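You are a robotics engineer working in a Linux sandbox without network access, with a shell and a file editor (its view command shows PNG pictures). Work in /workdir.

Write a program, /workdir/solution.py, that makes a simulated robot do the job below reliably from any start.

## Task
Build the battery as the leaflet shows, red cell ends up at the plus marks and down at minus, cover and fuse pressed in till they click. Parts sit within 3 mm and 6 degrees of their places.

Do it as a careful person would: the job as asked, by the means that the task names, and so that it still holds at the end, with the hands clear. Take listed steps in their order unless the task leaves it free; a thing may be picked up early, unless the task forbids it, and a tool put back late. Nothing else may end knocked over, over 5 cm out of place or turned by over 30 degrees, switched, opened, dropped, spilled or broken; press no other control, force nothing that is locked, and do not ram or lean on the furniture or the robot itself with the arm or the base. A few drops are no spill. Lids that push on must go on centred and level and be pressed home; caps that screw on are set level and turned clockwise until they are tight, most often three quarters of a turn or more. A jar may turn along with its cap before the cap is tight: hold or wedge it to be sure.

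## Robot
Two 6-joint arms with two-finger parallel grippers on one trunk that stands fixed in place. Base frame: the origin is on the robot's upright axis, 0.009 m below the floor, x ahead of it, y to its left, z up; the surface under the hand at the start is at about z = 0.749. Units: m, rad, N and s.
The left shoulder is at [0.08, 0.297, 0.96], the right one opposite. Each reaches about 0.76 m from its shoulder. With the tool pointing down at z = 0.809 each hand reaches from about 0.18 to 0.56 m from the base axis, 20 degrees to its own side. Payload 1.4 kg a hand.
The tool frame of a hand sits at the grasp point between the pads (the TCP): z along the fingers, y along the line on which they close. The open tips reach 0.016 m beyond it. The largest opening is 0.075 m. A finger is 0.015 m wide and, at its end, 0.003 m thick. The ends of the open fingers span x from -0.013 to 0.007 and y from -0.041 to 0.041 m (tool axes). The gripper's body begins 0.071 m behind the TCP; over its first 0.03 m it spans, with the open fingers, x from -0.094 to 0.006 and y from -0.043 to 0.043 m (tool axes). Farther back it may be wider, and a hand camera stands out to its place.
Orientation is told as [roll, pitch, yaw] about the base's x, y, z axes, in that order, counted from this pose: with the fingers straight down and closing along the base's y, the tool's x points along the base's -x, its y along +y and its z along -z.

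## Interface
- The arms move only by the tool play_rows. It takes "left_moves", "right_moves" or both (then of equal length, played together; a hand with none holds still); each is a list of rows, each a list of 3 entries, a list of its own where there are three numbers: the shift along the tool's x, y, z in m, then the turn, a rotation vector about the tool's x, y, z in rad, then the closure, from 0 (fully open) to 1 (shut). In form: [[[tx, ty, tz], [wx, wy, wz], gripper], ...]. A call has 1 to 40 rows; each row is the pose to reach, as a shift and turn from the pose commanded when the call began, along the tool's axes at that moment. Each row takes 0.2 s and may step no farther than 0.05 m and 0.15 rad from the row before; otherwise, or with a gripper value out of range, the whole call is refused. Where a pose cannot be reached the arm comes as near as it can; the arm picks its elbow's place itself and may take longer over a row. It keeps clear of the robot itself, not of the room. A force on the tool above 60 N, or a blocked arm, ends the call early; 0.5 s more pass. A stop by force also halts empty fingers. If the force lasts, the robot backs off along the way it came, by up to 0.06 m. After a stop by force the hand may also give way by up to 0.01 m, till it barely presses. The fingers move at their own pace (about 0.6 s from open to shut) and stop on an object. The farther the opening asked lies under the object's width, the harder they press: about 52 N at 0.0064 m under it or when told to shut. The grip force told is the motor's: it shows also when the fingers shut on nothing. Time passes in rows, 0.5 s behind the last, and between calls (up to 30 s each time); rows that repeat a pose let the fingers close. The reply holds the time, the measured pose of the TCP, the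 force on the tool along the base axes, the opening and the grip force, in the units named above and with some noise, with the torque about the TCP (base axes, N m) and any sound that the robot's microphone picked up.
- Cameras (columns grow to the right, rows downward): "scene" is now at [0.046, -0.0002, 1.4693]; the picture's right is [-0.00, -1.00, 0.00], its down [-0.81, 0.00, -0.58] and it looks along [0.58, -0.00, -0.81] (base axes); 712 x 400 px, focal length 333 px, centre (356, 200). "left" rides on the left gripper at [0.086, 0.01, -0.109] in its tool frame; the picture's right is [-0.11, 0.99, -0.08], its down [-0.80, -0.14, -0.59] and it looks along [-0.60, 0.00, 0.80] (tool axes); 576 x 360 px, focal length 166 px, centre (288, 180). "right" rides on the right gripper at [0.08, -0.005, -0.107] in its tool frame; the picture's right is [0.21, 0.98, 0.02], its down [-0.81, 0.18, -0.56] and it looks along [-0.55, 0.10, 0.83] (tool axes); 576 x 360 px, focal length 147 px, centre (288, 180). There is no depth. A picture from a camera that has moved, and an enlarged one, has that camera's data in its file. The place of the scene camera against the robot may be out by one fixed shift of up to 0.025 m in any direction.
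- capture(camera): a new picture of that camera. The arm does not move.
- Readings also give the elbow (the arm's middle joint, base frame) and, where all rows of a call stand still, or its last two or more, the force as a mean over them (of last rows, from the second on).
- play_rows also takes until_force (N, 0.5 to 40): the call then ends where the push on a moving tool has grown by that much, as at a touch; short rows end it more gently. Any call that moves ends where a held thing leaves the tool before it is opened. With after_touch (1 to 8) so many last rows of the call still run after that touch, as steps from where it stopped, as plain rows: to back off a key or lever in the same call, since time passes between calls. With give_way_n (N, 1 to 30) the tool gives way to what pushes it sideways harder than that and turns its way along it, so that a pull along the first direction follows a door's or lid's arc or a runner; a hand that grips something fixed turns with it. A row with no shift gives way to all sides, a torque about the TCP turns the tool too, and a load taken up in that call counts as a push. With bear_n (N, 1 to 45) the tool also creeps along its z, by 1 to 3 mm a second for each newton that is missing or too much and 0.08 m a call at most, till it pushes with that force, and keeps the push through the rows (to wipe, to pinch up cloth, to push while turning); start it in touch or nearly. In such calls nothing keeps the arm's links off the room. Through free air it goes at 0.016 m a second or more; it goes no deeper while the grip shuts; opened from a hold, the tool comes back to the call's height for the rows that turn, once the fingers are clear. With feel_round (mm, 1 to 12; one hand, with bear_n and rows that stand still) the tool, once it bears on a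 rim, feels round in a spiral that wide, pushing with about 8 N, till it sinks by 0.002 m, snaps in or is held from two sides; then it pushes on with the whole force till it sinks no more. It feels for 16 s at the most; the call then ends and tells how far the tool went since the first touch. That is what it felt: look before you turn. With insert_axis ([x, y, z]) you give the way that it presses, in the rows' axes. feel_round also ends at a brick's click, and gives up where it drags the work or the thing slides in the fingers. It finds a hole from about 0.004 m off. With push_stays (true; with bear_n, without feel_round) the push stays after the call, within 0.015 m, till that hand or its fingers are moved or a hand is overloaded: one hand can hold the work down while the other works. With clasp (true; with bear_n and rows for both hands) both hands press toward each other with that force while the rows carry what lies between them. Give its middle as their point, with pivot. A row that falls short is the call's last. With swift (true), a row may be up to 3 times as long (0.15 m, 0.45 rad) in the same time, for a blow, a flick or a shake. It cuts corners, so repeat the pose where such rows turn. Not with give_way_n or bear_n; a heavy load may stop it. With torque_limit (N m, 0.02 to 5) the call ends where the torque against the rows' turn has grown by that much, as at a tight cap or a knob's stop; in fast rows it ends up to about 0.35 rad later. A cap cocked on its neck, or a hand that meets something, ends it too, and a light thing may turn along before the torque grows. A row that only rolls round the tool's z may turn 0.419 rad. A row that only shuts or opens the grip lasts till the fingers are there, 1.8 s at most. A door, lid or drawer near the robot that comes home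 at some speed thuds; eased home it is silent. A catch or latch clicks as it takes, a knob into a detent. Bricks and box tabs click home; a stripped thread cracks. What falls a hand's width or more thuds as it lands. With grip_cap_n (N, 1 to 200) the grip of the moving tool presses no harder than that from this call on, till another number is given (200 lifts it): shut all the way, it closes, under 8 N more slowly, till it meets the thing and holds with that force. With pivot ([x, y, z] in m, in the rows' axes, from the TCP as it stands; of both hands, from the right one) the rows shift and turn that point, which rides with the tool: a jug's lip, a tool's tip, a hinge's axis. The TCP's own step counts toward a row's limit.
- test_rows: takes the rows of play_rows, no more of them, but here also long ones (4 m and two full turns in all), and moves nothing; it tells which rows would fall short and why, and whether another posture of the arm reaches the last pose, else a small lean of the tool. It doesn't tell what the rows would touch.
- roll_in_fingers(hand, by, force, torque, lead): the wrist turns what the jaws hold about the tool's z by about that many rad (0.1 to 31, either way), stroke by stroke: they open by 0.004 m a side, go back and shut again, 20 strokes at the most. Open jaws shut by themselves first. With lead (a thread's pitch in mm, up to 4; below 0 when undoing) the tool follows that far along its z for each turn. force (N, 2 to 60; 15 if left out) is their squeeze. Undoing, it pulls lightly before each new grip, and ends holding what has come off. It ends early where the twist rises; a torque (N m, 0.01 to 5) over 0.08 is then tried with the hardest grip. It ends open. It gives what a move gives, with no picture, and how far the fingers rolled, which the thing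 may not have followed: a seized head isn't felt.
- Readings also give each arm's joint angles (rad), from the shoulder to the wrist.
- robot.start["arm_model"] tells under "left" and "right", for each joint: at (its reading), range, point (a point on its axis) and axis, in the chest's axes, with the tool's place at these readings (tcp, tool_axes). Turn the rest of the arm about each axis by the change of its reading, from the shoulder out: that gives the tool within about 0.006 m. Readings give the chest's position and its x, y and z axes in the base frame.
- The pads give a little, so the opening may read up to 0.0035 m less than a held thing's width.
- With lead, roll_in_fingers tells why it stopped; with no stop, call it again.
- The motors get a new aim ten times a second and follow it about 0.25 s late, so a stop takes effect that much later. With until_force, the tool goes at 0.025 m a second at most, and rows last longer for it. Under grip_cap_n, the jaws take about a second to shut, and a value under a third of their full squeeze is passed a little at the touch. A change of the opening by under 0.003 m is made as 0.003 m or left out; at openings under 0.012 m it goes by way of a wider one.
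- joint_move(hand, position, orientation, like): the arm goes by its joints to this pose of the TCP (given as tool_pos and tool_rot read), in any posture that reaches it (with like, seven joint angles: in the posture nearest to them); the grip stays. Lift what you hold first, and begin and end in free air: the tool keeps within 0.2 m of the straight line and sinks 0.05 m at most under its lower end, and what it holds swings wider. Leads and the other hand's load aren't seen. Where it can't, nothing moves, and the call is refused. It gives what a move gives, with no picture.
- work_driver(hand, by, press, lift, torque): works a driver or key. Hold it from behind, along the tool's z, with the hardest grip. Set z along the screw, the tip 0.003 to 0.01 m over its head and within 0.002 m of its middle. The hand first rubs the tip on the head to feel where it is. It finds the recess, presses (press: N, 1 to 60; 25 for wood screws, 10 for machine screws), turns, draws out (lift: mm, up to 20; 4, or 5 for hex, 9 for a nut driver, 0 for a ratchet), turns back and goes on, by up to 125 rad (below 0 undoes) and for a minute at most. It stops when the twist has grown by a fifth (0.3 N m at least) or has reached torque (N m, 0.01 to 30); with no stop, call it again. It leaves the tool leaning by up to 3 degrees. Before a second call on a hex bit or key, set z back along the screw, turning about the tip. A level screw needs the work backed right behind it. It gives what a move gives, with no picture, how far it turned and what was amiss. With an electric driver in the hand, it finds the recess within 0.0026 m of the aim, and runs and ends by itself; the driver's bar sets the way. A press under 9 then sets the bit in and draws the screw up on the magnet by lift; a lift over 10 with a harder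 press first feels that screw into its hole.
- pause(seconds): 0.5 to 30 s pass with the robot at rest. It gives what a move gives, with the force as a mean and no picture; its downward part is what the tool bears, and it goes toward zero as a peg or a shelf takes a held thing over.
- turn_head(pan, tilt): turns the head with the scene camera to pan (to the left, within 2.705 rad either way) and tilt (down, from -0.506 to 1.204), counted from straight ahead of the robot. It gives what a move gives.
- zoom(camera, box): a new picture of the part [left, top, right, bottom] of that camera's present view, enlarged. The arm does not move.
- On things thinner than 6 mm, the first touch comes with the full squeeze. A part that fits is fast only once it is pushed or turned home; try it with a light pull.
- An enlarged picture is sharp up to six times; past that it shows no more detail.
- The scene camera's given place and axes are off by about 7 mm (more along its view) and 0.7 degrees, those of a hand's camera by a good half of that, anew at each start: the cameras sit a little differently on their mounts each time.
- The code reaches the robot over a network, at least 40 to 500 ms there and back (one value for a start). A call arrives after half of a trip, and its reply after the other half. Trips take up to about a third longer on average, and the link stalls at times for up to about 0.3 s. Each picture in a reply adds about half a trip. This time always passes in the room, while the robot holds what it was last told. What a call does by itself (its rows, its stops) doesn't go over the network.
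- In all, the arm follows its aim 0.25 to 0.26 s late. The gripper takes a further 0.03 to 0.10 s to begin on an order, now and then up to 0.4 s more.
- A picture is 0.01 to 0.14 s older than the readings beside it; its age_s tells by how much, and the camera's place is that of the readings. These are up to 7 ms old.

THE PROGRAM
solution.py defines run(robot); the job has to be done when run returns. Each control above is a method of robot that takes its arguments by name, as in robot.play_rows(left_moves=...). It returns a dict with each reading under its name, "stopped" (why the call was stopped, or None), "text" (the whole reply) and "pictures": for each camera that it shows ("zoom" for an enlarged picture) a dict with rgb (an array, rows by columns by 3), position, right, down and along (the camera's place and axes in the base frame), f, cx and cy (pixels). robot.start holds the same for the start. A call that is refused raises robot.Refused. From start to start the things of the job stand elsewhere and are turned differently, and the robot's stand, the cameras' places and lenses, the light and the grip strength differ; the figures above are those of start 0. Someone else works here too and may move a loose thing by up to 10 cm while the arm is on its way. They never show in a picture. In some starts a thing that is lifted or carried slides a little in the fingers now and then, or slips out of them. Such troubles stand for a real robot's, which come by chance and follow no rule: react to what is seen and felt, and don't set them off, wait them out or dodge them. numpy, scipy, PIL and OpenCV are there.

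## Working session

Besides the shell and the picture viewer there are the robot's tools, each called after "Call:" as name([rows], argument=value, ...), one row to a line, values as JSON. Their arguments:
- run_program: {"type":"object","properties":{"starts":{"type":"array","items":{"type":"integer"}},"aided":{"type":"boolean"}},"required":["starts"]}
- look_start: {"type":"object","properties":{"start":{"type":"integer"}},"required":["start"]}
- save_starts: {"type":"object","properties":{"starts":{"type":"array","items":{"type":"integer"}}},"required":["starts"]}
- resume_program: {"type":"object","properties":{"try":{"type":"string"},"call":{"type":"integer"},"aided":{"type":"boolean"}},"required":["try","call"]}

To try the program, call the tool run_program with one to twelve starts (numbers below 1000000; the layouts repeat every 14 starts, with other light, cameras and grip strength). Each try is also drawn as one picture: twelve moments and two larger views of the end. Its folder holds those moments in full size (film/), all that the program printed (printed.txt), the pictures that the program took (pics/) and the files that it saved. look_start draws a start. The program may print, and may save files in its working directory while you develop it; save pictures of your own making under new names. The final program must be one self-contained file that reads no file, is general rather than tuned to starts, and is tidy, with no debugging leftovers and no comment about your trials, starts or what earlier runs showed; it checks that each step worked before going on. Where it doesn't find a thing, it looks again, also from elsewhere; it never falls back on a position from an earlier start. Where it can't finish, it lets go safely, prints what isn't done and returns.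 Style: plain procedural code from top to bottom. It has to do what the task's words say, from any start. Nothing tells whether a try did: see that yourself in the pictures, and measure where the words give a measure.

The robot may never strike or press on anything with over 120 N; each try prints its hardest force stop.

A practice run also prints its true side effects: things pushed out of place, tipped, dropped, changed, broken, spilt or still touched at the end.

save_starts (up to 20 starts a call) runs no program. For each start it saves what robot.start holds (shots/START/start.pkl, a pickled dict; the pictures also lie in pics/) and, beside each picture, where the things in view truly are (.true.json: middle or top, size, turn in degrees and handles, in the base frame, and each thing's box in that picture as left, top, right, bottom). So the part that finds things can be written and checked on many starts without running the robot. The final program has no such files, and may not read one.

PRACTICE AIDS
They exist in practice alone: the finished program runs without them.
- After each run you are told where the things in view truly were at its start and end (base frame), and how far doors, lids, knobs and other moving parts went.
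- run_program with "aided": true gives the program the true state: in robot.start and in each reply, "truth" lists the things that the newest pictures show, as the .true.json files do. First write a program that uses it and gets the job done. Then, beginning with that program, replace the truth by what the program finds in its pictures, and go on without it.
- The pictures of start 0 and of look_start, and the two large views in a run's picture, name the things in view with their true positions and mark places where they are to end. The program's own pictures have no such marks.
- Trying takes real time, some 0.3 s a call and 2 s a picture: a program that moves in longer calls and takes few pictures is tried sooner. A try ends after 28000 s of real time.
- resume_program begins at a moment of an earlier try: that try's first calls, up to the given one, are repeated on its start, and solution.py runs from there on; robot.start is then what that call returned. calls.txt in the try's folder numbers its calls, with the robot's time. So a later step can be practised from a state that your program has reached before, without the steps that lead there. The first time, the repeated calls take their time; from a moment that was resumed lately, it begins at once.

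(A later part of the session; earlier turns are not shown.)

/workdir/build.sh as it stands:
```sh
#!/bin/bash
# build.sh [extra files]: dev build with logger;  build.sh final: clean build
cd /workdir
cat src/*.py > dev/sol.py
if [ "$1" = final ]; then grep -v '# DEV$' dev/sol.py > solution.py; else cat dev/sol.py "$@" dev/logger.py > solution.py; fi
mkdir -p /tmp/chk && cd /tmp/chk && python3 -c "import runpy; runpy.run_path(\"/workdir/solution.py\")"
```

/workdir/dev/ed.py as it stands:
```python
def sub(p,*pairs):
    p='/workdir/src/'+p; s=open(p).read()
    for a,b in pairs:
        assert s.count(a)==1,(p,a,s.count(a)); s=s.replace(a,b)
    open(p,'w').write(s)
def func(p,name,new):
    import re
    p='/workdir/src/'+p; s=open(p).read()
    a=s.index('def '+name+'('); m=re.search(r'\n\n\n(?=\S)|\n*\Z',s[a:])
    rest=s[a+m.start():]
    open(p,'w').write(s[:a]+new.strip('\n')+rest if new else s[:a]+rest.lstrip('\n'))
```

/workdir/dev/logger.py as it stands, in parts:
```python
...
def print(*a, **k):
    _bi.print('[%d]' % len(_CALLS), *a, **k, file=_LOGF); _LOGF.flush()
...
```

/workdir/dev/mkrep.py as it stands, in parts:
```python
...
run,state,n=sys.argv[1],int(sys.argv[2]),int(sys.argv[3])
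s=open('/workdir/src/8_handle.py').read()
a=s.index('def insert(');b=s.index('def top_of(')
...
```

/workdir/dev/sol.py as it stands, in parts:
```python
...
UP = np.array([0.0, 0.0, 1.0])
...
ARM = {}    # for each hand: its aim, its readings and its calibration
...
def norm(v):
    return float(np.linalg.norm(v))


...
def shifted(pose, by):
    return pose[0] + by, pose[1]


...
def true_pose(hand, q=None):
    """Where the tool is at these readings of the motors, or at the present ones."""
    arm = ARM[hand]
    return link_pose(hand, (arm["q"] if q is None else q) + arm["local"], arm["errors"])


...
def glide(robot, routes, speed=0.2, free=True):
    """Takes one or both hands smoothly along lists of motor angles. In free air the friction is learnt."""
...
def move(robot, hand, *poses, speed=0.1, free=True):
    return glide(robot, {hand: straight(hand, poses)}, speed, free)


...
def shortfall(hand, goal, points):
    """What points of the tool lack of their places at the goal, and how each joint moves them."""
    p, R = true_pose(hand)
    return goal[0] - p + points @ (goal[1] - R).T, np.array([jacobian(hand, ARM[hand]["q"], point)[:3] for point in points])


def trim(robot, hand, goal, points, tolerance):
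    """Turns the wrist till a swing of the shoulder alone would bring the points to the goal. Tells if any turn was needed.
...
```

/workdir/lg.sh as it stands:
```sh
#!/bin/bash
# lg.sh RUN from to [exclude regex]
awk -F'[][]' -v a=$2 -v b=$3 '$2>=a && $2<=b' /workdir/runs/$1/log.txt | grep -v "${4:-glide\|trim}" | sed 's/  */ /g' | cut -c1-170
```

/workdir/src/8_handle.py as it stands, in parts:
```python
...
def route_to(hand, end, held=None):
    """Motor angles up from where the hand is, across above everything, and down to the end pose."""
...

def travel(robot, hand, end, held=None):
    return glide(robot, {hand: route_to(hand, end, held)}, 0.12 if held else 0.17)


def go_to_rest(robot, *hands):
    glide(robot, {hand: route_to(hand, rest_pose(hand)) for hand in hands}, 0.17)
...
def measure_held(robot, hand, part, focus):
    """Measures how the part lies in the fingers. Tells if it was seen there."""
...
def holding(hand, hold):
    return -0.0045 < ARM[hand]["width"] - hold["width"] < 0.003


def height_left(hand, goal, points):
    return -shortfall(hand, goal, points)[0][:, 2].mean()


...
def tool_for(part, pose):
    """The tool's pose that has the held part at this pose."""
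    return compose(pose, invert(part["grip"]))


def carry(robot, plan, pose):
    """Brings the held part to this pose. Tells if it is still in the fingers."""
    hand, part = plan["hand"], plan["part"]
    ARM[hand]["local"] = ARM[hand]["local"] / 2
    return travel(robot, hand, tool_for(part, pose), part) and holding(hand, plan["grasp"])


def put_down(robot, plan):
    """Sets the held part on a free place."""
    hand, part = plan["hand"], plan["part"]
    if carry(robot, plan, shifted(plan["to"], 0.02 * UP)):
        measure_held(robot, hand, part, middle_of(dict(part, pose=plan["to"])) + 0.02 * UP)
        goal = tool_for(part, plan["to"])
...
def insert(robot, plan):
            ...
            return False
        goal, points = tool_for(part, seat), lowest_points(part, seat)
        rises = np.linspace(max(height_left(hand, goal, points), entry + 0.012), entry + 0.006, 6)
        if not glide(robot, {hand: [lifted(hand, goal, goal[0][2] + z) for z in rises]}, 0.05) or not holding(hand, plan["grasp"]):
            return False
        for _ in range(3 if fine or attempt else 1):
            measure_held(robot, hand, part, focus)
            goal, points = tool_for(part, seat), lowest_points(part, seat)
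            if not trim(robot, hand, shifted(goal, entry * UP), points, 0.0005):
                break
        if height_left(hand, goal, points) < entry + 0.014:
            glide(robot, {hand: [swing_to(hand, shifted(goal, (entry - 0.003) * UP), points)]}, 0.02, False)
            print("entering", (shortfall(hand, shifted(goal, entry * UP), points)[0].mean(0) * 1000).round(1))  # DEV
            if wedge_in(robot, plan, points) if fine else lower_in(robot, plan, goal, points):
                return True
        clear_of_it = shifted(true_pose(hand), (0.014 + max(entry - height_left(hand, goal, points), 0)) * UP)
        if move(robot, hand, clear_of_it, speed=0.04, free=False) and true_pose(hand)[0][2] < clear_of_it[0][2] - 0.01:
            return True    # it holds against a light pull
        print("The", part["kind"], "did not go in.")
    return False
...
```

```bash
cd /workdir && cat src/7_plan.py; cat v.py; cat dev/util.py dev/replay.py mres.py
```

```text
# ---------------------------------------------------------------- planning

MAP_CORNER, MAP_SIZE = np.array([0.0, -0.75]), (900, 1500)
CLEARANCES = ((1, np.inf), (2, 8.0), (4, 2.5), (7, 0.8), (12, 0.2))    # what it costs to come nearer than so many mm
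TRUNK = [corners((-0.1, -0.6, 0.0), (0.165, 0.6, 0.88)), corners((-0.1, -0.4, 0.0), (0.135, 0.4, 0.99))]
SPARE_SPOTS = [(75, 185), (75, 130), (88, 60), (88, 0), (88, -60), (-90, -115), (-60, -110), (-95, -240),
               (-100, -92), (-103, -30), (-120, 60)]


def map_cells(points):
    return np.clip(np.round((points[:, :2] - MAP_CORNER) * 1000).astype(np.int32), 0, np.subtract(MAP_SIZE, 1))


def height_maps(parts):
    """The heights of all that is in the way, on a millimetre grid, widened by each of the clearances."""
    heights = np.full(MAP_SIZE, KIT["board"][0][2] - KIT["scale"] * BOARD_THICKNESS, np.float32)
    leaflet = at(KIT["home"], block(230, 0, 70, 200, 0, 300))
    for solid in sorted(fixtures() + solids_of(parts) + [leaflet] + TRUNK, key=lambda solid: solid[:, 2].max()):
        cv2.fillConvexPoly(heights, cv2.convexHull(map_cells(solid)[:, ::-1].astype(np.int32)), solid[:, 2].max())
    return [cv2.dilate(heights, cv2.getStructuringElement(cv2.MORPH_ELLIPSE, (2 * r + 1,) * 2)) for r, _ in CLEARANCES]


def crowding(maps, pose, cloud):
    """What it costs to have these points, given in the frame of the pose, so near to other things."""
    points = pose[0] + cloud @ pose[1].T
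    (i, j), z, worst = map_cells(points).T, points[:, 2] + 0.001, 0.0
    for heights, (_, cost) in zip(maps[::-1], CLEARANCES[::-1]):
        under = heights[i, j] > z
        if not under.any():
            break
        i, j, z, worst = i[under], j[under], z[under], cost
    return worst


def skin(solid, step):
    """Points all over a convex solid."""
    points = [solid]
    for a, b, c in solid[ConvexHull(solid).simplices]:
        n = 1 + int(max(norm(b - a), norm(c - a), norm(c - b)) / step)
        i, j = np.triu_indices(n + 1)
        points.append(a + np.outer(i / n, b - a) + np.outer(1 - j / n, c - a))
    points = np.vstack(points)
    return points[np.unique(np.round(points / step), axis=0, return_index=True)[1]]


@functools.lru_cache(maxsize=None)
def gripper_cloud(hand, opening):
    """Points on the gripper, in the tool's frame, at an opening in whole millimetres."""
    solids = gripper_solids(hand, opening / 1000)
    return np.vstack([skin(s, 0.002) for s in solids[:2]] + [skin(s, 0.007) for s in solids[2:4]]
                     + [skin(s + 0.003 * np.sign(s - s.mean(0)), 0.011) for s in solids[4:]])


WRIST_MOTOR = skin(prism(0, 0, 0.031, 0.04, 0.091), 0.006) @ ry(np.pi / 2)


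def hand_crowding(maps, q, pose, cloud):
    """The crowding of these points of the tool, or of the motor that stands out from the wrist."""
    wrist = compose(pose, (WRIST_IN_TOOL, rz(-q[5]) @ rx(-q[4])))
    return max(crowding(maps, pose, cloud), crowding(maps, wrist, WRIST_MOTOR))


def part_cloud(kind):
    return np.vstack([skin(solid, 5.0) for solid in SOLIDS[kind]]) * KIT["scale"]


def backed(pose, distance=0.012):
    """The tool drawn back along its fingers."""
    return shifted(pose, -distance * pose[1][:, 2])


def grasp(point, axes, pad, width, cost=0.0, spare=14, aside=0.0):
    """A grasp in the part's frame, with the given point of the pads (tool frame, m) at the part's point (mm)."""
    width, pose = width * KIT["scale"], (np.multiply(point, KIT["scale"]) - axes @ pad, axes)
    return {"pose": pose, "approach": shifted(backed(pose), aside), "width": width, "cost": cost,
            "opening": round(min(1000 * width + spare, 1000 * FULL_OPENING))}


def mid_pad(depth):
    """The middle of the pads, so many millimetres from their ends."""
    return TIP + np.array([0, 0, -depth]) / 1000


def pad_corner(axes, way):
    """The end of the pads that reaches farthest that way."""
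    return TIP + np.array([6.2 * np.clip(6 * axes[:, 0] @ way, -1, 1), 0, 0]) / 1000


def leaning(bearing, degrees):
    return [tool_axes(bearing, np.radians(lean)) for lean in degrees]


def grasps_from_behind(width, depth, places, leans):
    return [grasp(UPSIDE_DOWN @ [0, v, -depth], UPSIDE_DOWN @ R, pad_corner(R, -UP), width, 3, 18)
            for v in places for R in leaning(np.pi / 2, leans)]


def grasps_of(kind):
    upright, across = (-20, -10, 0, 10, 20, 30, 40), np.pi / 2
    if kind == "cell":
        return ([grasp(end @ [0, 0, 32.5 - down], end @ R, mid_pad(depth), 18, cost)
                 for end in (FLAT, UPSIDE_DOWN) for down, depth, cost in ((6.3, 5, 0.6), (12, 9, 0.0))
                 for R in leaning(0, (-50, -44, -15, 0, 10, 20, 30, 40, 52, 58))]
                + [grasp((0, 0, 0), R, mid_pad(6), 18) for R in leaning(0, (-120, -90, -60, 60, 90, 120))]
                + [grasp(end @ [0, 0, z], end @ R, mid_pad(4), 18, 6, 8) for end in (FLAT, UPSIDE_DOWN) for z in (-26, -13, 0, 13, 26)
                   for R in leaning(0, (72, 90, 108, 128))]
                + [grasp((0, 0, 0), ON_END @ DOWN, mid_pad(depth), 64.4, 10 - depth, 10) for depth in (2, -4)])
    if kind == "spacer":
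        return ([grasp((0, v, 7), R, mid_pad(4.5), 47, abs(v) / 30) for v in (0, -22, 22, -42, 42) for R in leaning(across, upright)]
                + [grasp((0, v, 8), R, mid_pad(2.5), 47, 3, 12) for v in (-15, 15) for R in leaning(across, (0, 10))]
                + grasps_from_behind(47, 7.5, (-35, -10, 15), (0, 25, 50, 53)))
    if kind == "contact board":
        return ([grasp(4 * R[:, 2] * [1, 1, 0] + [0, 0, 2.6], R, pad_corner(R, -UP), width)
                 for bearing, width in ((0, 32), (across, 16)) for R in leaning(bearing, upright)]
                + grasps_from_behind(42, 6.5, (-35, -10, 15), (0, 25, 50, 53)))
    if kind == "cover":
        return ([grasp((0, 0, COVER_TOP - 14), R, mid_pad(9), 53, 0, 16) for R in leaning(across, upright)]
                + [grasp((0, v, COVER_TOP - 14), R, mid_pad(9), 53, 3, 16) for v in (-44, 44) for R in leaning(across, (-45, 0, 25, 50))]
                + [grasp(4 * R[:, 2] * [1, 1, 0] + [0, 0, COVER_TOP + 1.0], R, pad_corner(R, -UP), 26.2, 1.5, aside=0.011 * (1 + R[2, 2]) * UP)
                   for R in leaning(0, (-41, -36, 0, 15, 30, 45, 52, 58, 70, 80, 89))]
                + [grasp((-21, 0, COVER_TOP / 2), ON_SIDE.T @ R, mid_pad(7), COVER_TOP, 4, 10)
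                   for bearing in (-across, across) for R in leaning(bearing, upright)]
                + grasps_from_behind(53, 24, (-38, 0), (-40, 0, 25, 50)))
    flat = (56, 60, 75, 90, 105, 120, 130, 138, -42, -50, -60, -75, -90, -105, -120, -124)
    return ([grasp((2.4 * np.sign(R[0, 2]), 0, np.interp(R[2, 2], (-0.5, 0, 0.75), (17.3, 13, 9.6))), R,
                   pad_corner(R, (np.sign(R[0, 2]), 0, 0)), 18.8, 0, 12) for R in leaning(0, flat)]
            + [grasp((2.4, 0, 9.45), ON_SIDE.T @ R, pad_corner(R, -UP), 18.9, 3, 12)
               for bearing in (-across, across) for R in leaning(bearing, (-10, 0, 10))]
            + [grasp((0, 0, 14), R, mid_pad(4), 18.8, 0, 12) for R in leaning(0, (-15, 0, 15, 30, 160, 180, 200))]
            + [grasp((0, 0, 6), R, pad_corner(R, UP), 15.1, 2, 12) for R in leaning(0, (146, 160, 180, 200, 215, 228, 234))]
            + [grasp((0, 0, 14), R, mid_pad(3), 4.6, 6) for R in leaning(across, (-142, -40, 0, 55, 128))])


def twins(kind, pose):
    """The poses in which the part looks the same as in this one."""
    n = 24 if kind == "cell" else 2
    return [(pose[0], pose[1] @ rz(2 * np.pi * k / n)) for k in range(n)]


def pose_cost(maps, hand, pose, opening, rise=0.025):
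    """How awkward it is to bring the tool to this pose; infinite where it can't be done."""
    if pose[1][2, 2] > -0.45:
        return np.inf
    q = motor_angles(hand, pose)
    margin = joint_margin(q)
    if margin > 0.02:
        margin = min(margin, joint_margin(motor_angles(hand, shifted(pose, rise * UP))))
    if margin <= 0.02:
        return np.inf
    cloud = gripper_cloud(hand, opening)
    cost = hand_crowding(maps, q, pose, cloud)
    if cost < np.inf:
        cost = max(cost, crowding(maps, backed(pose), cloud))
    wrist = pose[0] + pose[1] @ WRIST_IN_TOOL
    at_chest = wrist[0] < 0.245 and -0.11 < wrist[1] * SIDE[hand] < 0
    return cost + 0.05 / margin + 3 * (1 + pose[1][2, 2]) + 0.3 * (q[4] ** 2 + q[5] ** 2) + 2.5 * at_chest


def stand(maps, kind, pose, drops, rise=0.025):
    """For each hand and grasp, the best way to hold the part in this pose: (cost, twin, height of letting go)."""
    table = {}
    for hand, (k, hold) in itertools.product(SIDE, enumerate(grasps_of(kind))):
        ways = []
        for twin in twins(kind, pose):
            tool = compose(twin, hold["pose"])
            if abs(tool[1][2, 1]) < 0.4 and tool[1][2, 2] < -0.45 and joint_margin(inverse(hand, tool)) > -0.1:
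                ways += [(pose_cost(maps, hand, shifted(tool, drop * UP), hold["opening"], rise - drop) + price, twin, drop)
                         for drop, price in drops]
        best = min(ways, key=lambda way: way[0], default=(np.inf,))
        if best[0] < np.inf:
            table[hand, k] = (best[0] + hold["cost"] / 2 + 0.5 * KIT["failed"].count((kind, hand, k)) ** 2, *best[1:])
    return table


def spare_poses(maps, part):
    """Free places on the board, in sight of the head, where the part can be put down to be taken afresh."""
    kind, cloud, poses = part["kind"], part_cloud(part["kind"]), []
    middle = SOLIDS[kind][0].mean(0)
    faces = {"cell": [FLAT, UPSIDE_DOWN, ON_SIDE], "cover": [FLAT, ON_SIDE], "fuse": [ON_SIDE, UPSIDE_DOWN]}.get(kind, [FLAT])
    if flipped(part):
        faces += [UPSIDE_DOWN] if kind in ON_RAILS else [UPSIDE_DOWN, ON_END]
    unseen = hidden(KIT["camera"][0], at(KIT["board"], [(u - 20, v, 0) for u, v in SPARE_SPOTS]), solids_of(others(part)))
    for (u, v), face in itertools.product(np.array(SPARE_SPOTS)[~unseen], faces):
        for angle in np.radians(np.arange(0, 360 if abs(face[2, 2]) < 0.5 else 30 if kind == "cell" else 180, 45 if kind == "cell" else 30)):
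            R = KIT["board"][1] @ rz(angle) @ face
            pose = at((at(KIT["board"], (u, v, resting_height(kind, face))), R), -middle), R
            if crowding(maps, pose, cloud) < 0.5:
                poses.append(pose)
    return poses


def toppling(maps, kind, poses):
    """The table of ways to stand a flat part on its end so that, when let go, it tips into one of these poses."""
    table = {}
    for pose, end in itertools.product(poses, (-1, 1)):
        hinge, R = np.array([0, -end * SOLIDS[kind][0][:, 1].max(), 0]), rx(1.2 * end)
        for key, way in stand(maps, kind, (at(pose, hinge - R @ hinge), pose[1] @ R), [(0, 0)]).items():
            table[key] = min(way, table.get(key, way), key=lambda way: way[0])
    return table


def best_link(a, b):
    """The cheapest hand and grasp that serve in both tables: (cost, key)."""
    return min(((a[key][0] + b[key][0], key) for key in a if key in b), default=(np.inf, None))


def plan_move(part, goal, regrasp):
    """The first pick and place on the cheapest way to the goal's table, or, with no goal, to a free place."""
    kind, maps = part["kind"], height_maps(others(part))
    spare, turn_over = spare_poses(maps, part) if regrasp else [], goal is not None and kind in ON_RAILS and flipped(part)
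    if turn_over:
        goal = toppling(maps, kind, [pose for pose in spare if pose[1][2, 2] > 0])
    drops = [(0, 0), (0.007, 3)] if kind == "fuse" else [(0, 0)]
    tables = [stand(maps, kind, part["pose"], [(0, 0)]), goal or {}] + [stand(maps, kind, pose, drops) for pose in spare]
    best, open_ends = {0: (0.0, None, None)}, [0]
    while open_ends:
        i = min(open_ends, key=lambda n: best[n][0])
        open_ends.remove(i)
        if i == 1 or (i and goal is None):
            cost, j, (hand, k) = best[i]
            return {"cost": cost, "part": part, "hand": hand, "number": k, "grasp": grasps_of(kind)[k], "from": tables[0][hand, k][1],
                    "to": tables[j][hand, k][1], "drop": tables[j][hand, k][2], "last": j == 1 and not turn_over}
        picks = {key: way for key, way in tables[i].items() if not way[2]}
        for j in range(1, len(tables)):
            cost, key = best_link(picks, tables[j])
            if best[i][0] + cost + 2 < best.get(j, (np.inf,))[0]:
                best[j] = (best[i][0] + cost + 2, *(best[i][1:] if i else (j, key)))
                open_ends += [j] * (j not in open_ends)
    return None


def plan_drag(part):
    """How to draw a low part under the fingertips to where it can be grasped: (hand, tool's axes, shift), or None."""
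    maps, top, ways = height_maps(others(part)), top_of(part), []
    cloud = part["pose"][0] + part_cloud(part["kind"]) @ part["pose"][1].T
    for distance, angle in itertools.product((0.02, 0.04, 0.06, 0.09), np.radians(np.arange(0, 360, 15))):
        steps = np.outer(np.linspace(0, distance, 7), KIT["board"][1] @ rz(angle)[:, 0])
        rubs = [np.sum(maps[0][tuple(map_cells(cloud + step).T)] > cloud[:, 2] + 0.003) for step in steps]
        end = top + 1.2 * steps[-1]
        if max(rubs) > rubs[0] or floor_height(end) != floor_height(top) or end[0] < min(top[0], 0.25):
            continue
        ease = min((way[0] for way in stand(maps, part["kind"], shifted(part["pose"], steps[-1]), [(0, 0)]).values()), default=np.inf)
        for hand, bearing, lean in itertools.product(SIDE if ease < np.inf else (), range(-90, 91, 30), (0, 15)):
            R = KIT["board"][1] @ tool_axes(*np.radians([bearing, lean]))
            cost = max(pose_cost(maps, hand, (top + step - R @ TIP, R), 0) for step in steps[::2])
            ways.append((cost + ease + 40 * distance + lean / 10, hand, R, steps[-1]))
    best = min(ways, key=lambda way: way[0], default=(np.inf,))
    return best[1:] if best[0] < np.inf and top[2] - floor_height(top) < 0.03 else None


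import sys; sys.path.insert(0,'/workdir/dev')
from util import *
import cv2,numpy as np
rows=[]
for a in sys.argv[1:]:
    run,ns=a.split(':')
    ims=[]
    for n in ns.split(','):
        im=cv2.imread(f'/workdir/runs/{run}/fit{int(n[1:]):03d}.jpg') if n[0]=='f' else pic('/workdir/runs/'+run,int(n))['rgb'][:,:,::-1]
        ims.append(np.pad(im,((0,400-im.shape[0]),(0,0),(0,0))))
    rows.append(np.hstack(ims))
W=max(i.shape[1] for i in rows)
cv2.imwrite('/workdir/a.png',np.vstack([np.pad(i,((0,0),(0,W-i.shape[1]),(0,0))) for i in rows]))
import pickle,glob,json,numpy as np,cv2,os
np.set_printoptions(precision=4,suppress=True,linewidth=200)
def calls(run):
    f=open(f'{run}/calls.pkl','rb');L=[]
    while True:
        try: L.append(pickle.load(f))
        except EOFError: return L
def pic(run,i):
    f=[g for g in glob.glob(f'{run}/pics/{i:03d}_*.png')][0]
    c=json.load(open(f[:-4]+'.json'))
    c={k:(np.array(v) if isinstance(v,list) else v) for k,v in c.items()}
    c['rgb']=cv2.imread(f)[:,:,::-1].copy()
    return c
def pics(run):
    """my call number -> file"""
    L=calls(run); F=sorted(glob.glob(f'{run}/pics/*.png'),key=lambda f:int(os.path.basename(f).split('_')[0]))
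    idx=[i for i,c in enumerate(L) if i>0 and c[2]['pictures']]
    F=F[len(F)-len(idx):] if idx else []
    return dict(zip(idx,F))
_P={}
def pic(run,i):
    if run not in _P: _P[run]=(pics(run),calls(run))
    P,L=_P[run]
    c=dict(list(L[i][2]['pictures'].values())[0]); c['rgb']=cv2.imread(P[i])[:,:,::-1].copy(); c['name']=L[i][1]['camera']
    return c
import sys; sys.path.insert(0,'/workdir/dev')
from util import *
import sol
from sol import *
class Fake:
    def __init__(s,run): s.start=calls(run)[0][2]
def show(view,outlines,name='a.png',sc=2,hits=None):
    im=cv2.resize(view['image'][:,:,::-1].clip(0,255).astype(np.uint8),None,fx=sc,fy=sc,interpolation=cv2.INTER_CUBIC)
    for k,p in enumerate(project(view,outlines[:,:3])):
        if np.abs(p).max()<5000: cv2.circle(im,tuple(((p*sc-.5)*16).astype(int)),16,(0,255,255) if hits is None or hits[k] else (255,0,255),-1,cv2.LINE_AA,4)
    if name: cv2.imwrite(name,im)
    return im
def truth(run,upto=10**9):
    T={}
    for c in calls(run)[:upto]:
        t=c[2].get('truth',[])
        if isinstance(t,dict): t=t.get('things',sum([v['things'] if isinstance(v,dict) else v for v in t.values()],[]))
        for x in t: T.setdefault((x['name'],tuple(np.round(x['centre'],2))),x)
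    return list(T.values())
def true_board(run):
    b=[t for t in truth(run) if t['name']=='battery kit board'][0]
    s=b['size'][0]/.6
    return np.array([b['centre'][0],b['centre'][1],b['foot_top_z'][0]+.012*s]),s,b['yaw']+90
def begin(run):
    L=calls(run); set_up(Fake(run))
    KIT.update(scale=0.001,f=L[0][2]['pictures']['scene']['f'])
    KIT['camera']=camera_pose(pic(run,5))
    keep=sol.look; sol.look=lambda r,c,p: as_view(pic(run,6),'scene')
    find_board(None); sol.look=keep
    return L
RUNS=[f'runs/010_start{i}' for i in (0,1,2,3,5,7,8,9,10,11,12,13)]
def draw_parts(v,parts,sc=1):
    O=[]
    for p in parts:
        o=placed(part_outline(p,within(p['pose'],v['pose'][0])),p['pose']);O.append(o[~hidden(v['pose'][0],o[:,:3],solids_of(parts))])
    return show(v,np.vstack(O),None,sc)
def case(run,n):
    who,a,k,part,V=pickle.load(open(f'{run}/case{n:03d}.pkl','rb'));ARM.update(a);KIT.clear();KIT.update(k)
    for i,v in enumerate(V): v['image']=cv2.GaussianBlur(pic(run,n-len(V)+1+i)['rgb'].astype(np.float32),(0,0),.8)
    for v in V:
        if v['camera'] in ARM and 'stoop' in KIT: v['pose']=hand_camera(v['camera'],true_pose(v['camera'],v['q']))
    return who,part,V
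def serve(V):
    it=iter(V); sol.look_at=lambda *a: next(it)
_CALLS=[]
exec("def dev_fit"+open('/workdir/dev/logger.py').read().split("def dev_fit")[1].split("def dev_save")[0].replace("'fit%03d%s.jpg' % (len(_CALLS), tag)","'/workdir/a.png'").replace(", [1, 95]",""))
sol.dev_fit=dev_fit
def state(run,n):
    a,k=pickle.load(open(f'{run}/state{n:03d}.pkl','rb'));ARM.update(a);KIT.clear();KIT.update(k)
"""mres.py RUN:STATE:'statements' ... one resume program for several moments"""
import sys,subprocess
sys.path.insert(0,'/workdir/dev')
from util import *
out="\ndef run(robot):\n    D = {}\n"
for i,a in enumerate(sys.argv[1:]):
    run,n,code=a.split(':',2);n=int(n)
    r=[c[2] for c in calls('/workdir/runs/'+run)[:n+1] if 'clock' in c[2]][-1]
    out+=f"    def f{i}():\n        dev_load('/workdir/runs/{run}/state{n:03d}.pkl')\n"+"".join(f"        {l}\n" for l in code.split('\n'))+f"    D[{r['clock']}] = f{i}\n"
    print(run,n,r['clock'])
out+="    print(robot.start.get('clock'))\n    D[min(D, key=lambda c: abs(c - robot.start['clock']))]()\n"
open('/workdir/dev/resume.py','w').write(out)
subprocess.run(['/workdir/build.sh','/workdir/dev/resume.py'])
```

```bash
cd /workdir && python3 v.py 059_start228:f15 059_start228:f23 059_start228:f27
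```

```text
(no output)
```

View /workdir/a.png

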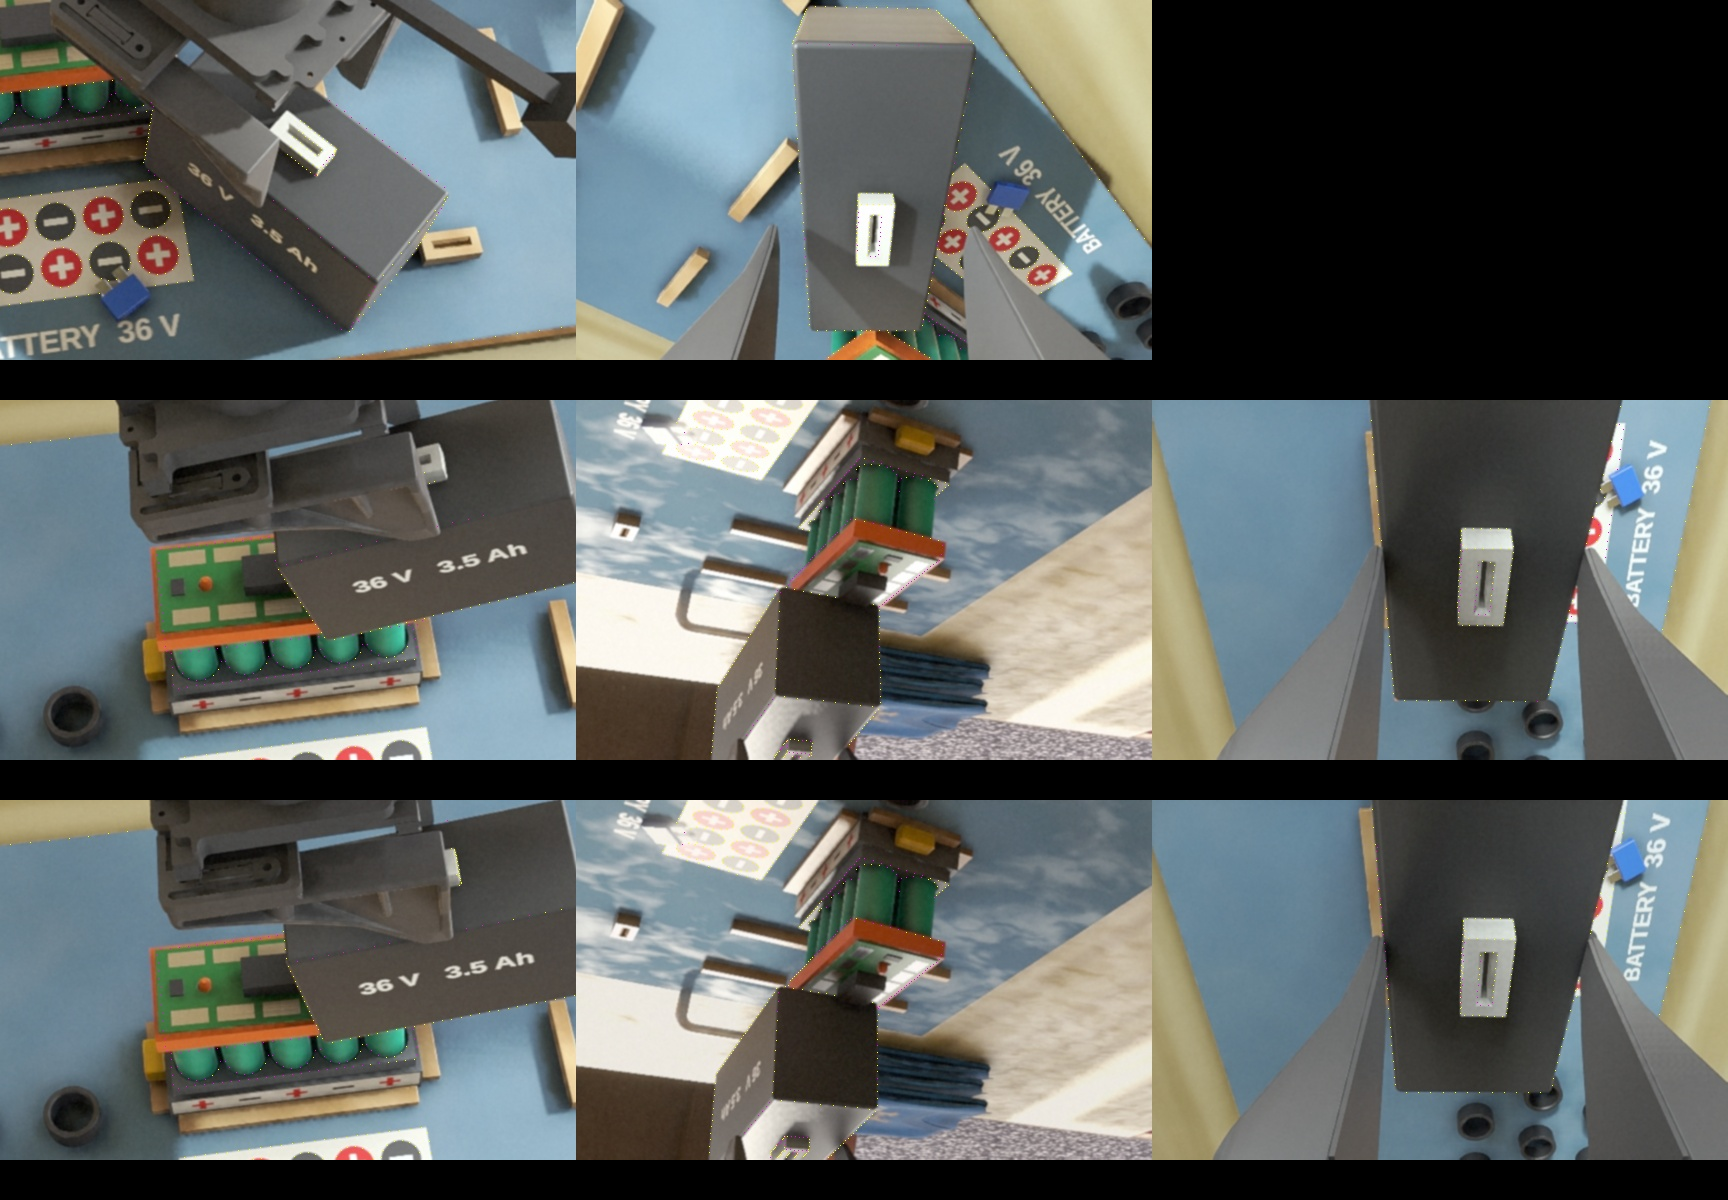

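```bash
cd /workdir && cat > dev/t_glide.py <<'E'
import glob,re,numpy as np
rows=[];tr=[]
for f in sorted(glob.glob('runs/04[158]_*/log.txt')+glob.glob('runs/05[1478]_*/log.txt')):
    L=open(f).read().split('\n')
    for i,l in enumerate(L):
        m=re.match(r'\[(\d+)\] glide (\w+) \[(.*?)\] \[(.*?)\]',l)
        if m:
            d=np.array(m[4].split(),float); rows.append((np.linalg.norm(d),f.split('/')[1],m[1],d,re.sub(' +',' ',L[i-1])[:50],re.sub(' +',' ',L[i+1])[:50]))
        m=re.match(r'\[(\d+)\] trim (\w+) ([\d.]+)',l)
        if m: tr.append((float(m[3]),f.split('/')[1],m[1]))
rows.sort(key=lambda r:-r[0]);print(len(rows),np.percentile([r[0] for r in rows],[50,90,99,99.9]))
for r in rows[:40]: print(round(r[0],1),*r[1:])
tr.sort(reverse=True);print(len(tr),tr[:30])
E
python3 dev/t_glide.py; grep -n "SEATS =" -A3 src/*.py
```

```text
17817 [ 1.62788206  3.78681925  8.58778036 16.55204027]
37.3 045_start154 754 [32.4 -1.  18.4] [754] glide left [ -1. -6. -21. 10. -1. -1.] [ 2.9 [755] glide left [-4. 0. -6. -2. -4. -4.] [1.4 0.6
36.4 058_start228 252 [-4.  -1.9 36.1] [251] fit cell s30/42 s158/211 l41/70 l304/317 r57 [255] slid [ 1. -0. 0.] 0.0
34.9 057_start223 216 [-3.5 -7.1 34. ] [215] fit cell s46/56 s174/215 l36/63 l317/321 r47 [219] slid [ 1. -0. -1.] -1.4
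34.5 051_start186 427 [-3.7  3.5 34.1] [426] fit cell s64/70 s223/313 r46/56 r207/271 l64 [430] slid [ 0. -0. -0.] 0.0
34.0 045_start167 197 [-0.9 -2.1 33.9] [196] fit cell s38/52 s184/229 l46/63 l292/302 r51 [200] slid [ 1. 0. -1.] 0.0
31.3 058_start237 197 [ 2.4  6.1 30.6] [196] fit cell s40/52 s193/232 l44/57 l299/310 r53 [200] slid [ 2. 0. -2.] 12.9
29.5 048_start172 697 [10.7 -2.8 27.4] [696] PLAN fuse right 6.6 True 0.0052 0 0.019 [ 14 [699] guesses [-0.55 -0.61]
23.6 057_start213 767 [22.4 -3.7  6.5] [767] glide left [ -1. 9. -20. -1. -1. -1.] [ 3.6  [768] glide left [ 3. -1. 1. 2. 1. 3.] [-0.9 0.4 0
23.6 041_start143 510 [-4.3  2.1 23.1] [509] fit cover s89/128 s79/99 l104/130 l5/8 moved [510] trim left 14.9 [-54.5 -0. -0. ] [-442.3 1022
22.6 051_start183 788 [ 6.5 -1.7 21.6] [788] glide left [-0. 3. -2. 1. 0. -0.] [-0.1 -0.2 [789] glide left [ -3. 5. -10. 3. -3. -2.] [1.4 0.
22.2 057_start210 738 [18.3 -1.  12.6] [738] glide left [ -1. -18. -3. -1. 1. -2.] [ 2.7  [739] glide left [-4. -3. 6. -9. -4. -8.] [ 0.5 -0
22.2 058_start224 610 [17.7 -1.1 13.3] [610] glide left [ 1. -4. 13. -7. 0. -1.] [-0.8 0. [611] glide left [ -1. -9. 17. -14. -0. -4.] [-0.7
21.6 058_start229 646 [20.  -2.4  7.8] [646] glide left [-1. -5. 4. -4. -1. -1.] [ 0.5 -0 [647] glide left [-0. 3. -5. 3. -4. 0.] [0.1 0.9 0
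19.9 054_start203 626 [19.4 -2.   4. ] [626] glide left [ -2. -17. 7. -7. -2. -2.] [ 1.9  [627] glide left [ 1. 6. -8. 4. 2. 2.] [0.9 0.9 0.
19.2 057_start217 642 [ 9.2  8.5 14.6] [642] TEXT the right forearm leant on something, u [642] at grasp [ 4.3 -4.6 -14.6]
17.7 045_start159 716 [ 5.7 -1.3 16.7] [716] glide left [-1. -1. 2. -2. -0. -1.] [ 0. -0. [717] glide left [-1. 1. -1. -3. -2. -2.] [0.6 0.4
17.0 054_start197 715 [ 6.8 -1.  15.5] [715] glide left [-2. -1. -5. -0. -1. -1.] [ 1.5 - [716] glide left [-1. 2. -1. -4. -3. 0.] [ 0.7 1. 
16.6 057_start220 65 [ 7.4 -5.4 13.9] [65] glide left [ 2. 1. 5. -0. 2. 2.] [-0.8 -0.4 - [66] board 0.9040590405904059
16.5 041_start143 699 [ 6.5 -3.  14.9] [697] trim right 9.02 [-33.2 6.8 0. ] [-561.3 466. [699] at grasp [ -0.6 -0.3 -15.3]
16.2 045_start163 500 [ 3.   1.9 15.8] [499] glide right [ 0. -7. -6. 5. 1. -1.] [1.2 0.9 [500] at grasp [ -9.1 -2.9 -13. ]
16.2 045_start163 572 [ 2.8  2.6 15.7] [571] glide right [-1. -9. -2. 1. 1. -1.] [1.4 0.3 [572] at grasp [ 4.7 3.1 -15.1]
15.8 045_start163 690 [ 3.8 -2.8 15.1] [689] glide left [ 1. -13. -4. 6. -1. -1.] [ 2. -0 [690] at grasp [-12.1 2.8 -9.6]
15.7 057_start219 546 [ 0.7 -0.3 15.7] [545] glide left [ -2. -19. 3. -1. 0. -1.] [ 1.2 - [546] at grasp [ -3.1 -0.6 -15.3]
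15.6 054_start208 618 [ -9.4  -0.5 -12.5] [617] wedged True [-1.3 1.7 3.7] [ 4.3 -15.9] [619] glide left [ 3. -1. -8. 3. 2. 7.] [0.6 1.6 2
15.6 058_start234 65 [ 8.3 -6.3 11.6] [65] glide left [-5. -2. 1. -6. -2. -8.] [ 1.1 -0. [66] board 0.9353049907578558
15.5 045_start163 519 [ 2.6  3.1 15. ] [518] glide right [ 1. -12. 1. -1. 1. 0.] [1. 1.3  [519] at grasp [ 5. 3. -14.4]
15.5 045_start163 655 [ 2.8 -2.9 15. ] [654] glide left [ -0. -14. -2. 3. -2. -0.] [ 1.6  [655] at grasp [-10.2 1.9 -11.5]
15.2 045_start164 65 [ 6.2 -5.4 12.8] [65] glide left [-3. -4. -0. 6. -0. 0.] [-0.7 -1.6 [66] board 0.9242144177449169
15.1 045_start163 637 [ 3.8 -2.1 14.5] [636] glide left [ 1. -13. -2. 2. 1. 2.] [ 1.7 -0. [637] at grasp [ -7.4 3.3 -12.9]
15.0 048_start178 65 [ 5.8 -5.8 12.5] [65] glide left [ 2. 3. 1. -0. 2. 5.] [ 0. 0.3 -0. [66] board 0.9094269870609981
14.9 051_start195 728 [13.4 -1.7  6.4] [724] slide [-4.8 0.6] [-4.8 0.5] [0.9 1. ] [1.8 1 [728] glide right [-2. 1. -1. -0. -0. -1.] [ 0.1 -
14.8 048_start178 352 [ -2.6  -8.8 -11.6] [351] fit cell s30/73 s1/1 r82/89 r0/0 moved [-1.2 [352] trim right 8.7 [-33.3 -14.8 0. ] [980.6 996.
14.8 058_start225 688 [ 4.9 -0.6 13.9] [688] glide left [-0. -4. 9. -5. -0. -0.] [-0.7 -0 [689] glide left [ 3. 6. -2. -1. 3. 3.] [ 0.6 1. -
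14.7 051_start192 65 [ 6.7 -6.4 11.4] [65] glide left [-3. 1. 2. -5. -2. -5.] [ 0.7 -0.2 [66] board 0.933456561922366
14.7 045_start163 555 [ 3.2  3.  14. ] [554] glide right [ 1. -13. 4. -4. 1. 1.] [1.3 1.2 [555] at grasp [ -9.1 -3.3 -10.8]
14.6 054_start204 834 [ -5.2  -1.7 -13.5] [833] wedged True [-2.1 1.8 3.8] [ 0.2 -16. ] [835] glide left [ 1. -9. 9. -5. 0. -3.] [-0.9 -0.
14.6 045_start163 672 [ 3.  -1.2 14.2] [671] glide left [ -0. -14. 2. 2. -2. 1.] [ 1. -0. [672] at grasp [ -6.4 2.7 -12.8]
14.5 048_start168 617 [ -2.8  -0.4 -14.2] [616] wedged True [1.4 2.4 3.7] [ -1.5 -18.2] [618] glide right [ 11. -1. 8. -12. 4. 14.] [ 1.3 
14.3 045_start163 590 [ 2.3  3.  13.8] [589] glide right [ 1. -11. -0. 1. 2. -0.] [1.1 0. [590] at grasp [-10.7 -2.6 -8.8]
14.2 048_start169 691 [ -6.   -1.9 -12.7] [690] wedged True [-1.7 1.8 3.9] [ -0.5 -16.6] [692] glide left [ 2. 3. -1. 3. -0. 2.] [-0.4 0.3 
9634 [(23.35, '057_start223', '219'), (22.41, '051_start186', '430'), (20.97, '051_start186', '431'), (20.0, '051_start186', '432'), (19.69, '051_start186', '433'), (19.37, '051_start186', '434'), (19.24, '051_start186', '435'), (18.32, '058_start228', '255'), (16.16, '045_start167', '200'), (15.98, '058_start237', '200'), (14.9, '041_start143', '510'), (13.56, '041_start143', '511'), (9.86, '057_start222', '539'), (9.76, '041_start143', '691'), (9.68, '045_start159', '628'), (9.36, '041_start142', '542'), (9.27, '041_start143', '694'), (9.24, '041_start143', '692'), (9.23, '041_start143', '693'), (9.2, '041_start143', '695'), (9.17, '045_start158', '688'), (9.14, '041_start143', '696'), (9.07, '045_start157', '629'), (9.06, '051_start191', '588'), (9.02, '041_start143', '697'), (8.92, '051_start195', '639'), (8.84, '048_start180', '537'), (8.7, '048_start178', '352'), (8.62, '048_start171',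 '617'), (8.41, '041_start144', '597')]
src/5_shapes.py:28:SEATS = {"cell": (36.6, 21.9, 65.0, 17.0), "spacer": (61.5, 8.0, 8.0, 3.5), "contact board": (72.0, 7.0, 7.0, 3.5),
src/5_shapes.py-29-         "cover": (18.0, 54.0, 66.0, 5.0), "fuse": (88.5, 7.0, 9.0, 5.5)}
src/5_shapes.py-30-# Let go upright in the mouth of its socket, the fuse would topple. So it goes in leaning, one blade first.
src/5_shapes.py-31-FUSE_LEANING = np.array([0.2, 3.3, 0]), rx(0.3)
```

```bash
cd /workdir && ./lg.sh 057_start213 760 770 zzz; echo; ./lg.sh 045_start154 748 757 zzz; echo;  ./lg.sh 051_start186 422 445 zzz
```

```text
[760] slide [-5.3 -1. ] [-4.6 0.3] [2.6 0.3] [2.2 1.3]
[761] slide [-5.1 -0.9] [-4.4 0.2] [2.1 0.3] [1.8 1.3]
[762] slide [-5. -0.8] [-4.4 0.3] [1.7 0.2] [1.5 1.3]
[763] slide [-4.9 -0.7] [-4.5 0.3] [1.3 0.1] [1.1 1.4]
[767] glide left [ -1. 9. -20. -1. -1. -1.] [ 3.6 -1.1 0.1] [ 0. 1. -1. 1. 0. 0.] [-0.6 -0.4 0.3] 0.0258
[767] glide right [ -2. -21. -22. -59. -6. -1.] [22.4 -3.7 6.5] [ 0. 1. 1. 1. -1. -1.] [-0.6 -1. 5.1] 0.0258
[768] glide left [ 3. -1. 1. 2. 1. 3.] [-0.9 0.4 0.2] [ 1. -1. 1. -1. 1. 1.] [1.7 0.7 1.6] 0.0258
[768] glide right [ 4. 4. -6. -1. 4. 8.] [ 1.5 -0.4 0.4] [-1. -1. 1. -1. -1. -1.] [ 2.1 -1.4 0.8] 0.0258
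[769] board 0.9949874686716792
[769] BOARD [ 7.3 -1. 0. ] [ 0. 0. -0.1]
[769] The battery is built.

[748] slide [-2.6 -0.6] [1.2 0.4] [4.3 0.9] [5.1 2.2]
[749] slide [-1.3 -0.3] [-2.3 -0. ] [4.1 0.8] [5.2 2.2]
[750] slide [-2.5 -0.2] [-0.8 0.2] [4. 0.8] [5. 2.2]
[754] glide left [ -1. -6. -21. 10. -1. -1.] [ 2.9 -0.5 7.9] [ 0. -1. -1. 1. 0. 0.] [ 0.9 0.1 -1.2] 0.0261
[754] glide right [ 2. -49. -5. -90. 8. -7.] [32.4 -1. 18.4] [1. 1. 1. 1. 1. 1.] [ 1.7 -0.1 8.1] 0.0261
[755] glide left [-4. 0. -6. -2. -4. -4.] [1.4 0.6 1.4] [ 1. -1. 1. -1. 1. 1.] [1.7 1.1 1.6] 0.0261
[755] glide right [ 4. -2. -1. -23. 4. 0.] [ 4.2 -3.2 1. ] [-1. -1. 1. -1. -1. -1.] [ 1.2 -1. 1.7] 0.0261
[756] board 0.9824561403508771
[756] BOARD [ 5.2 -1.5 -0. ] [ 0. 0. -0.2]
[756] The battery is built.

[422] glide left [ 1. 4. 0. -7. -2. -1.] [ 1.2 -0.2 -1.3] [ 0. -1. -1. 1. 0. 0.] [ 0.7 -0.6 -2.6] 0.0175
[423] glide left [ 2. -0. 8. -8. 6. 1.] [-0. -0.1 -2. ] [-1. 1. -1. 1. 0. -1.] [-2.8 2.8 -2.5] 0.0175
[426] slid [0. 0. 0.] 0.0
[426] fit cell s64/70 s223/313 r46/56 r207/271 l64/81 l218/286 moved [ 0.6 0.5 -0.5] [-0.4 -0.6 -0. ] grip change [-0. 0.3 0.1] [ 7. 2. -4. -1. 0. 7.]
[427] glide left [ -0. -55. -42. 89. 0. -3.] [-3.7 3.5 34.1] [-1. 1. 1. -1. 1. -1.] [ 1.7 -1.4 20.5] 0.0175
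[430] slid [ 0. -0. -0.] 0.0
[430] fit cell s58/71 s220/303 r50/56 r208/271 l66/81 l221/285 moved [-0.2 -0. 0.9] [-0.3 -0.1 -0. ] grip change [ 0.1 0. -0.5] [ 5. -4. -9. 15. -6. 6.]
[430] trim left 22.41 [-70.4 -3.1 0. ] [-781.3 728.2 1173.1 1129.4 46.2 -11.5]
[431] trim left 20.97 [-65.6 12.4 -0. ] [-779.9 722.9 1165.2 1132.2 33.9 -8.9]
[432] trim left 20.0 [-62.8 9.7 -0. ] [-778.7 720.8 1168.1 1127.3 38.9 -8.6]
[433] trim left 19.69 [-61.9 9.4 -0. ] [-778.9 722.4 1164.6 1129.2 38.9 -8.8]
[434] trim left 19.37 [-60.6 12.7 -0. ] [-776.9 721.4 1165.9 1126.9 38.9 -8.9]
[435] trim left 19.24 [-60.1 13.2 -0. ] [-776.6 722.1 1165.1 1127.1 38.9 -8.5]
[436] trim left 5.85 [-18.2 6. -0. ] [-777.2 720.8 1166.9 1085.4 45.5 -9.1]
[438] glide left [ 1. -2. -1. -1. -2. -1.] [ 0.8 -0. 1.1] [ 0. 0. -1. 1. 0. 0.] [-2. 0.7 -1.9] 0.0175
[438] The cell did not go in.
[441] slid [ 0. 0. -0.] 0.0
[441] fit cell s57/71 s218/313 r49/56 r212/271 l61/79 l215/285 moved [-0.3 0.1 0. ] [0.4 0.5 0. ] grip change [ 0.3 -0.2 -0.2] [ 0. 5. -6. 2. -2. 4.]
[442] glide left [-1. 0. 7. -7. 2. -1.] [-0.8 -0.4 -1.8] [-1. 1. 1. -1. 0. -1.] [ 0.6 -0.7 0.4] 0.0175
[445] slid [ 0. 0. -0.] 0.0
[445] fit cell s56/70 s213/300 r23/33 r211/270 l55/68 l230/285 moved [ 0.3 -0.1 -0.9] [ 0.1 0.3 -0. ] grip change [-0.3 0. 0.7] [ 5. 3. -8. 9. -1. 5.]
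[445] trim left 3.8 [-11.8 3.1 -0. ] [-777.1 773.3 1237.3 1017.6 46.3 -7.1]
```

```bash
cd /workdir && cp -r src dev/src_c13c && cat dev/ed.py && cat > dev/x.py <<'E'
from ed import *
func('8_handle.py','travel','''def travel(robot, hand, end, held=None):
    """Tells if the hand got to the end."""
    route = route_to(hand, end, held)
    return glide(robot, {hand: route}, 0.12 if held else 0.17) and norm(true_pose(hand)[0] - true_pose(hand, route[-1])[0]) < 0.018
''')
func('8_handle.py','carry','''def carry(robot, plan, pose):
    """Brings the held part to this pose, lifting it clear if it catches on the way. Tells if it got there in the fingers."""
    hand, part = plan["hand"], plan["part"]
    ARM[hand]["local"] = ARM[hand]["local"] / 2
    for _ in range(3):
        if travel(robot, hand, tool_for(part, pose), part) or not holding(hand, plan["grasp"]):
            return holding(hand, plan["grasp"])
        print("The", part["kind"], "caught on something.")
        move(robot, hand, shifted(true_pose(hand), 0.03 * UP), speed=0.05, free=False)
        measure_held(robot, hand, part, true_pose(hand)[0] - 0.04 * UP)
    return False
''')
sub('8_handle.py',('''            if not trim(robot, hand, shifted(goal, entry * UP), points, 0.0005):
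                break
        if height_left(hand, goal, points) < entry + 0.014:
''','''            at_mouth = norm(shortfall(hand, shifted(goal, entry * UP), points)[0].mean(0)) < 0.017
            if not at_mouth or not trim(robot, hand, shifted(goal, entry * UP), points, 0.0005):
                break
        if at_mouth:
'''))
E
cd dev && python3 x.py && cd .. && cat > dev/t_enter.py <<'E'
import glob,re,numpy as np
R=[]
for f in sorted(glob.glob('runs/05[1478]_*/log.txt')):
    L=open(f).read().split('\n');kind=None
    for i,l in enumerate(L):
        if 'PLAN' in l: kind=l.split()[2]
        if 'gripped' in l and 'not' not in l:
            g=[re.match(r'\[(\d+)\] glide (\w+) \[(.*?)\] \[(.*?)\]',x) for x in L[i+1:i+4]]
            g=[m for m in g if m]
            if len(g)>1: R.append((np.linalg.norm(np.array(g[1][4].split(),float)).round(1),'carry',kind,f.split('/')[1],g[1][1]))
        if 'PLAN' in l:
            m=re.match(r'\[(\d+)\] glide (\w+) \[(.*?)\] \[(.*?)\]',L[i+1])
            if m: R.append((np.linalg.norm(np.array(m[4].split(),float)).round(1),'go',kind,f.split('/')[1],m[1]))
R.sort(reverse=True);print(len(R));[print(r) for r in R[:8]]
E
python3 dev/t_enter.py
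```

```text
def sub(p,*pairs):
    p='/workdir/src/'+p; s=open(p).read()
    for a,b in pairs:
        assert s.count(a)==1,(p,a,s.count(a)); s=s.replace(a,b)
    open(p,'w').write(s)
def func(p,name,new):
    import re
    p='/workdir/src/'+p; s=open(p).read()
    a=s.index('def '+name+'('); m=re.search(r'\n\n\n(?=\S)|\n*\Z',s[a:])
    rest=s[a+m.start():]
    open(p,'w').write(s[:a]+new.strip('\n')+rest if new else s[:a]+rest.lstrip('\n'))
1475
(np.float64(12.2), 'carry', 'contact', '058_start234', '477')
(np.float64(9.6), 'carry', 'cover', '058_start227', '505')
(np.float64(9.2), 'go', 'cell', '051_start192', '129')
(np.float64(8.8), 'go', 'cover', '054_start200', '532')
(np.float64(8.7), 'carry', 'cover', '057_start219', '515')
(np.float64(8.3), 'go', 'cover', '051_start186', '656')
(np.float64(7.9), 'go', 'cover', '054_start205', '502')
(np.float64(7.7), 'go', 'cell', '057_start217', '131')
```

```bash
cd /workdir && cat dev/resume.py && ./build.sh /workdir/dev/resume.py
```

```text
def run(robot):
    D = {}
    def f0():
        dev_load('/workdir/runs/058_start228/state705.pkl')
        print(build(robot))
    D[1100.5] = f0
    def f1():
        dev_load('/workdir/runs/058_start228/state684.pkl')
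        for kind in ("spacer","contact board"):
            p=[p for p in KIT["loose"] if p["kind"]==kind][0]; forget(p); p["pose"]=p["seat"]; KIT["built"].append(p)
        c=[p for p in KIT["loose"] if p["kind"]=="cover"][0]
        settle(robot,c,seat_pose("cover",((0,0,18),FLAT)))
        print(build(robot))
    D[1031.4] = f1
    print(robot.start.get('clock'))
    D[min(D, key=lambda c: abs(c - robot.start['clock']))]()
```

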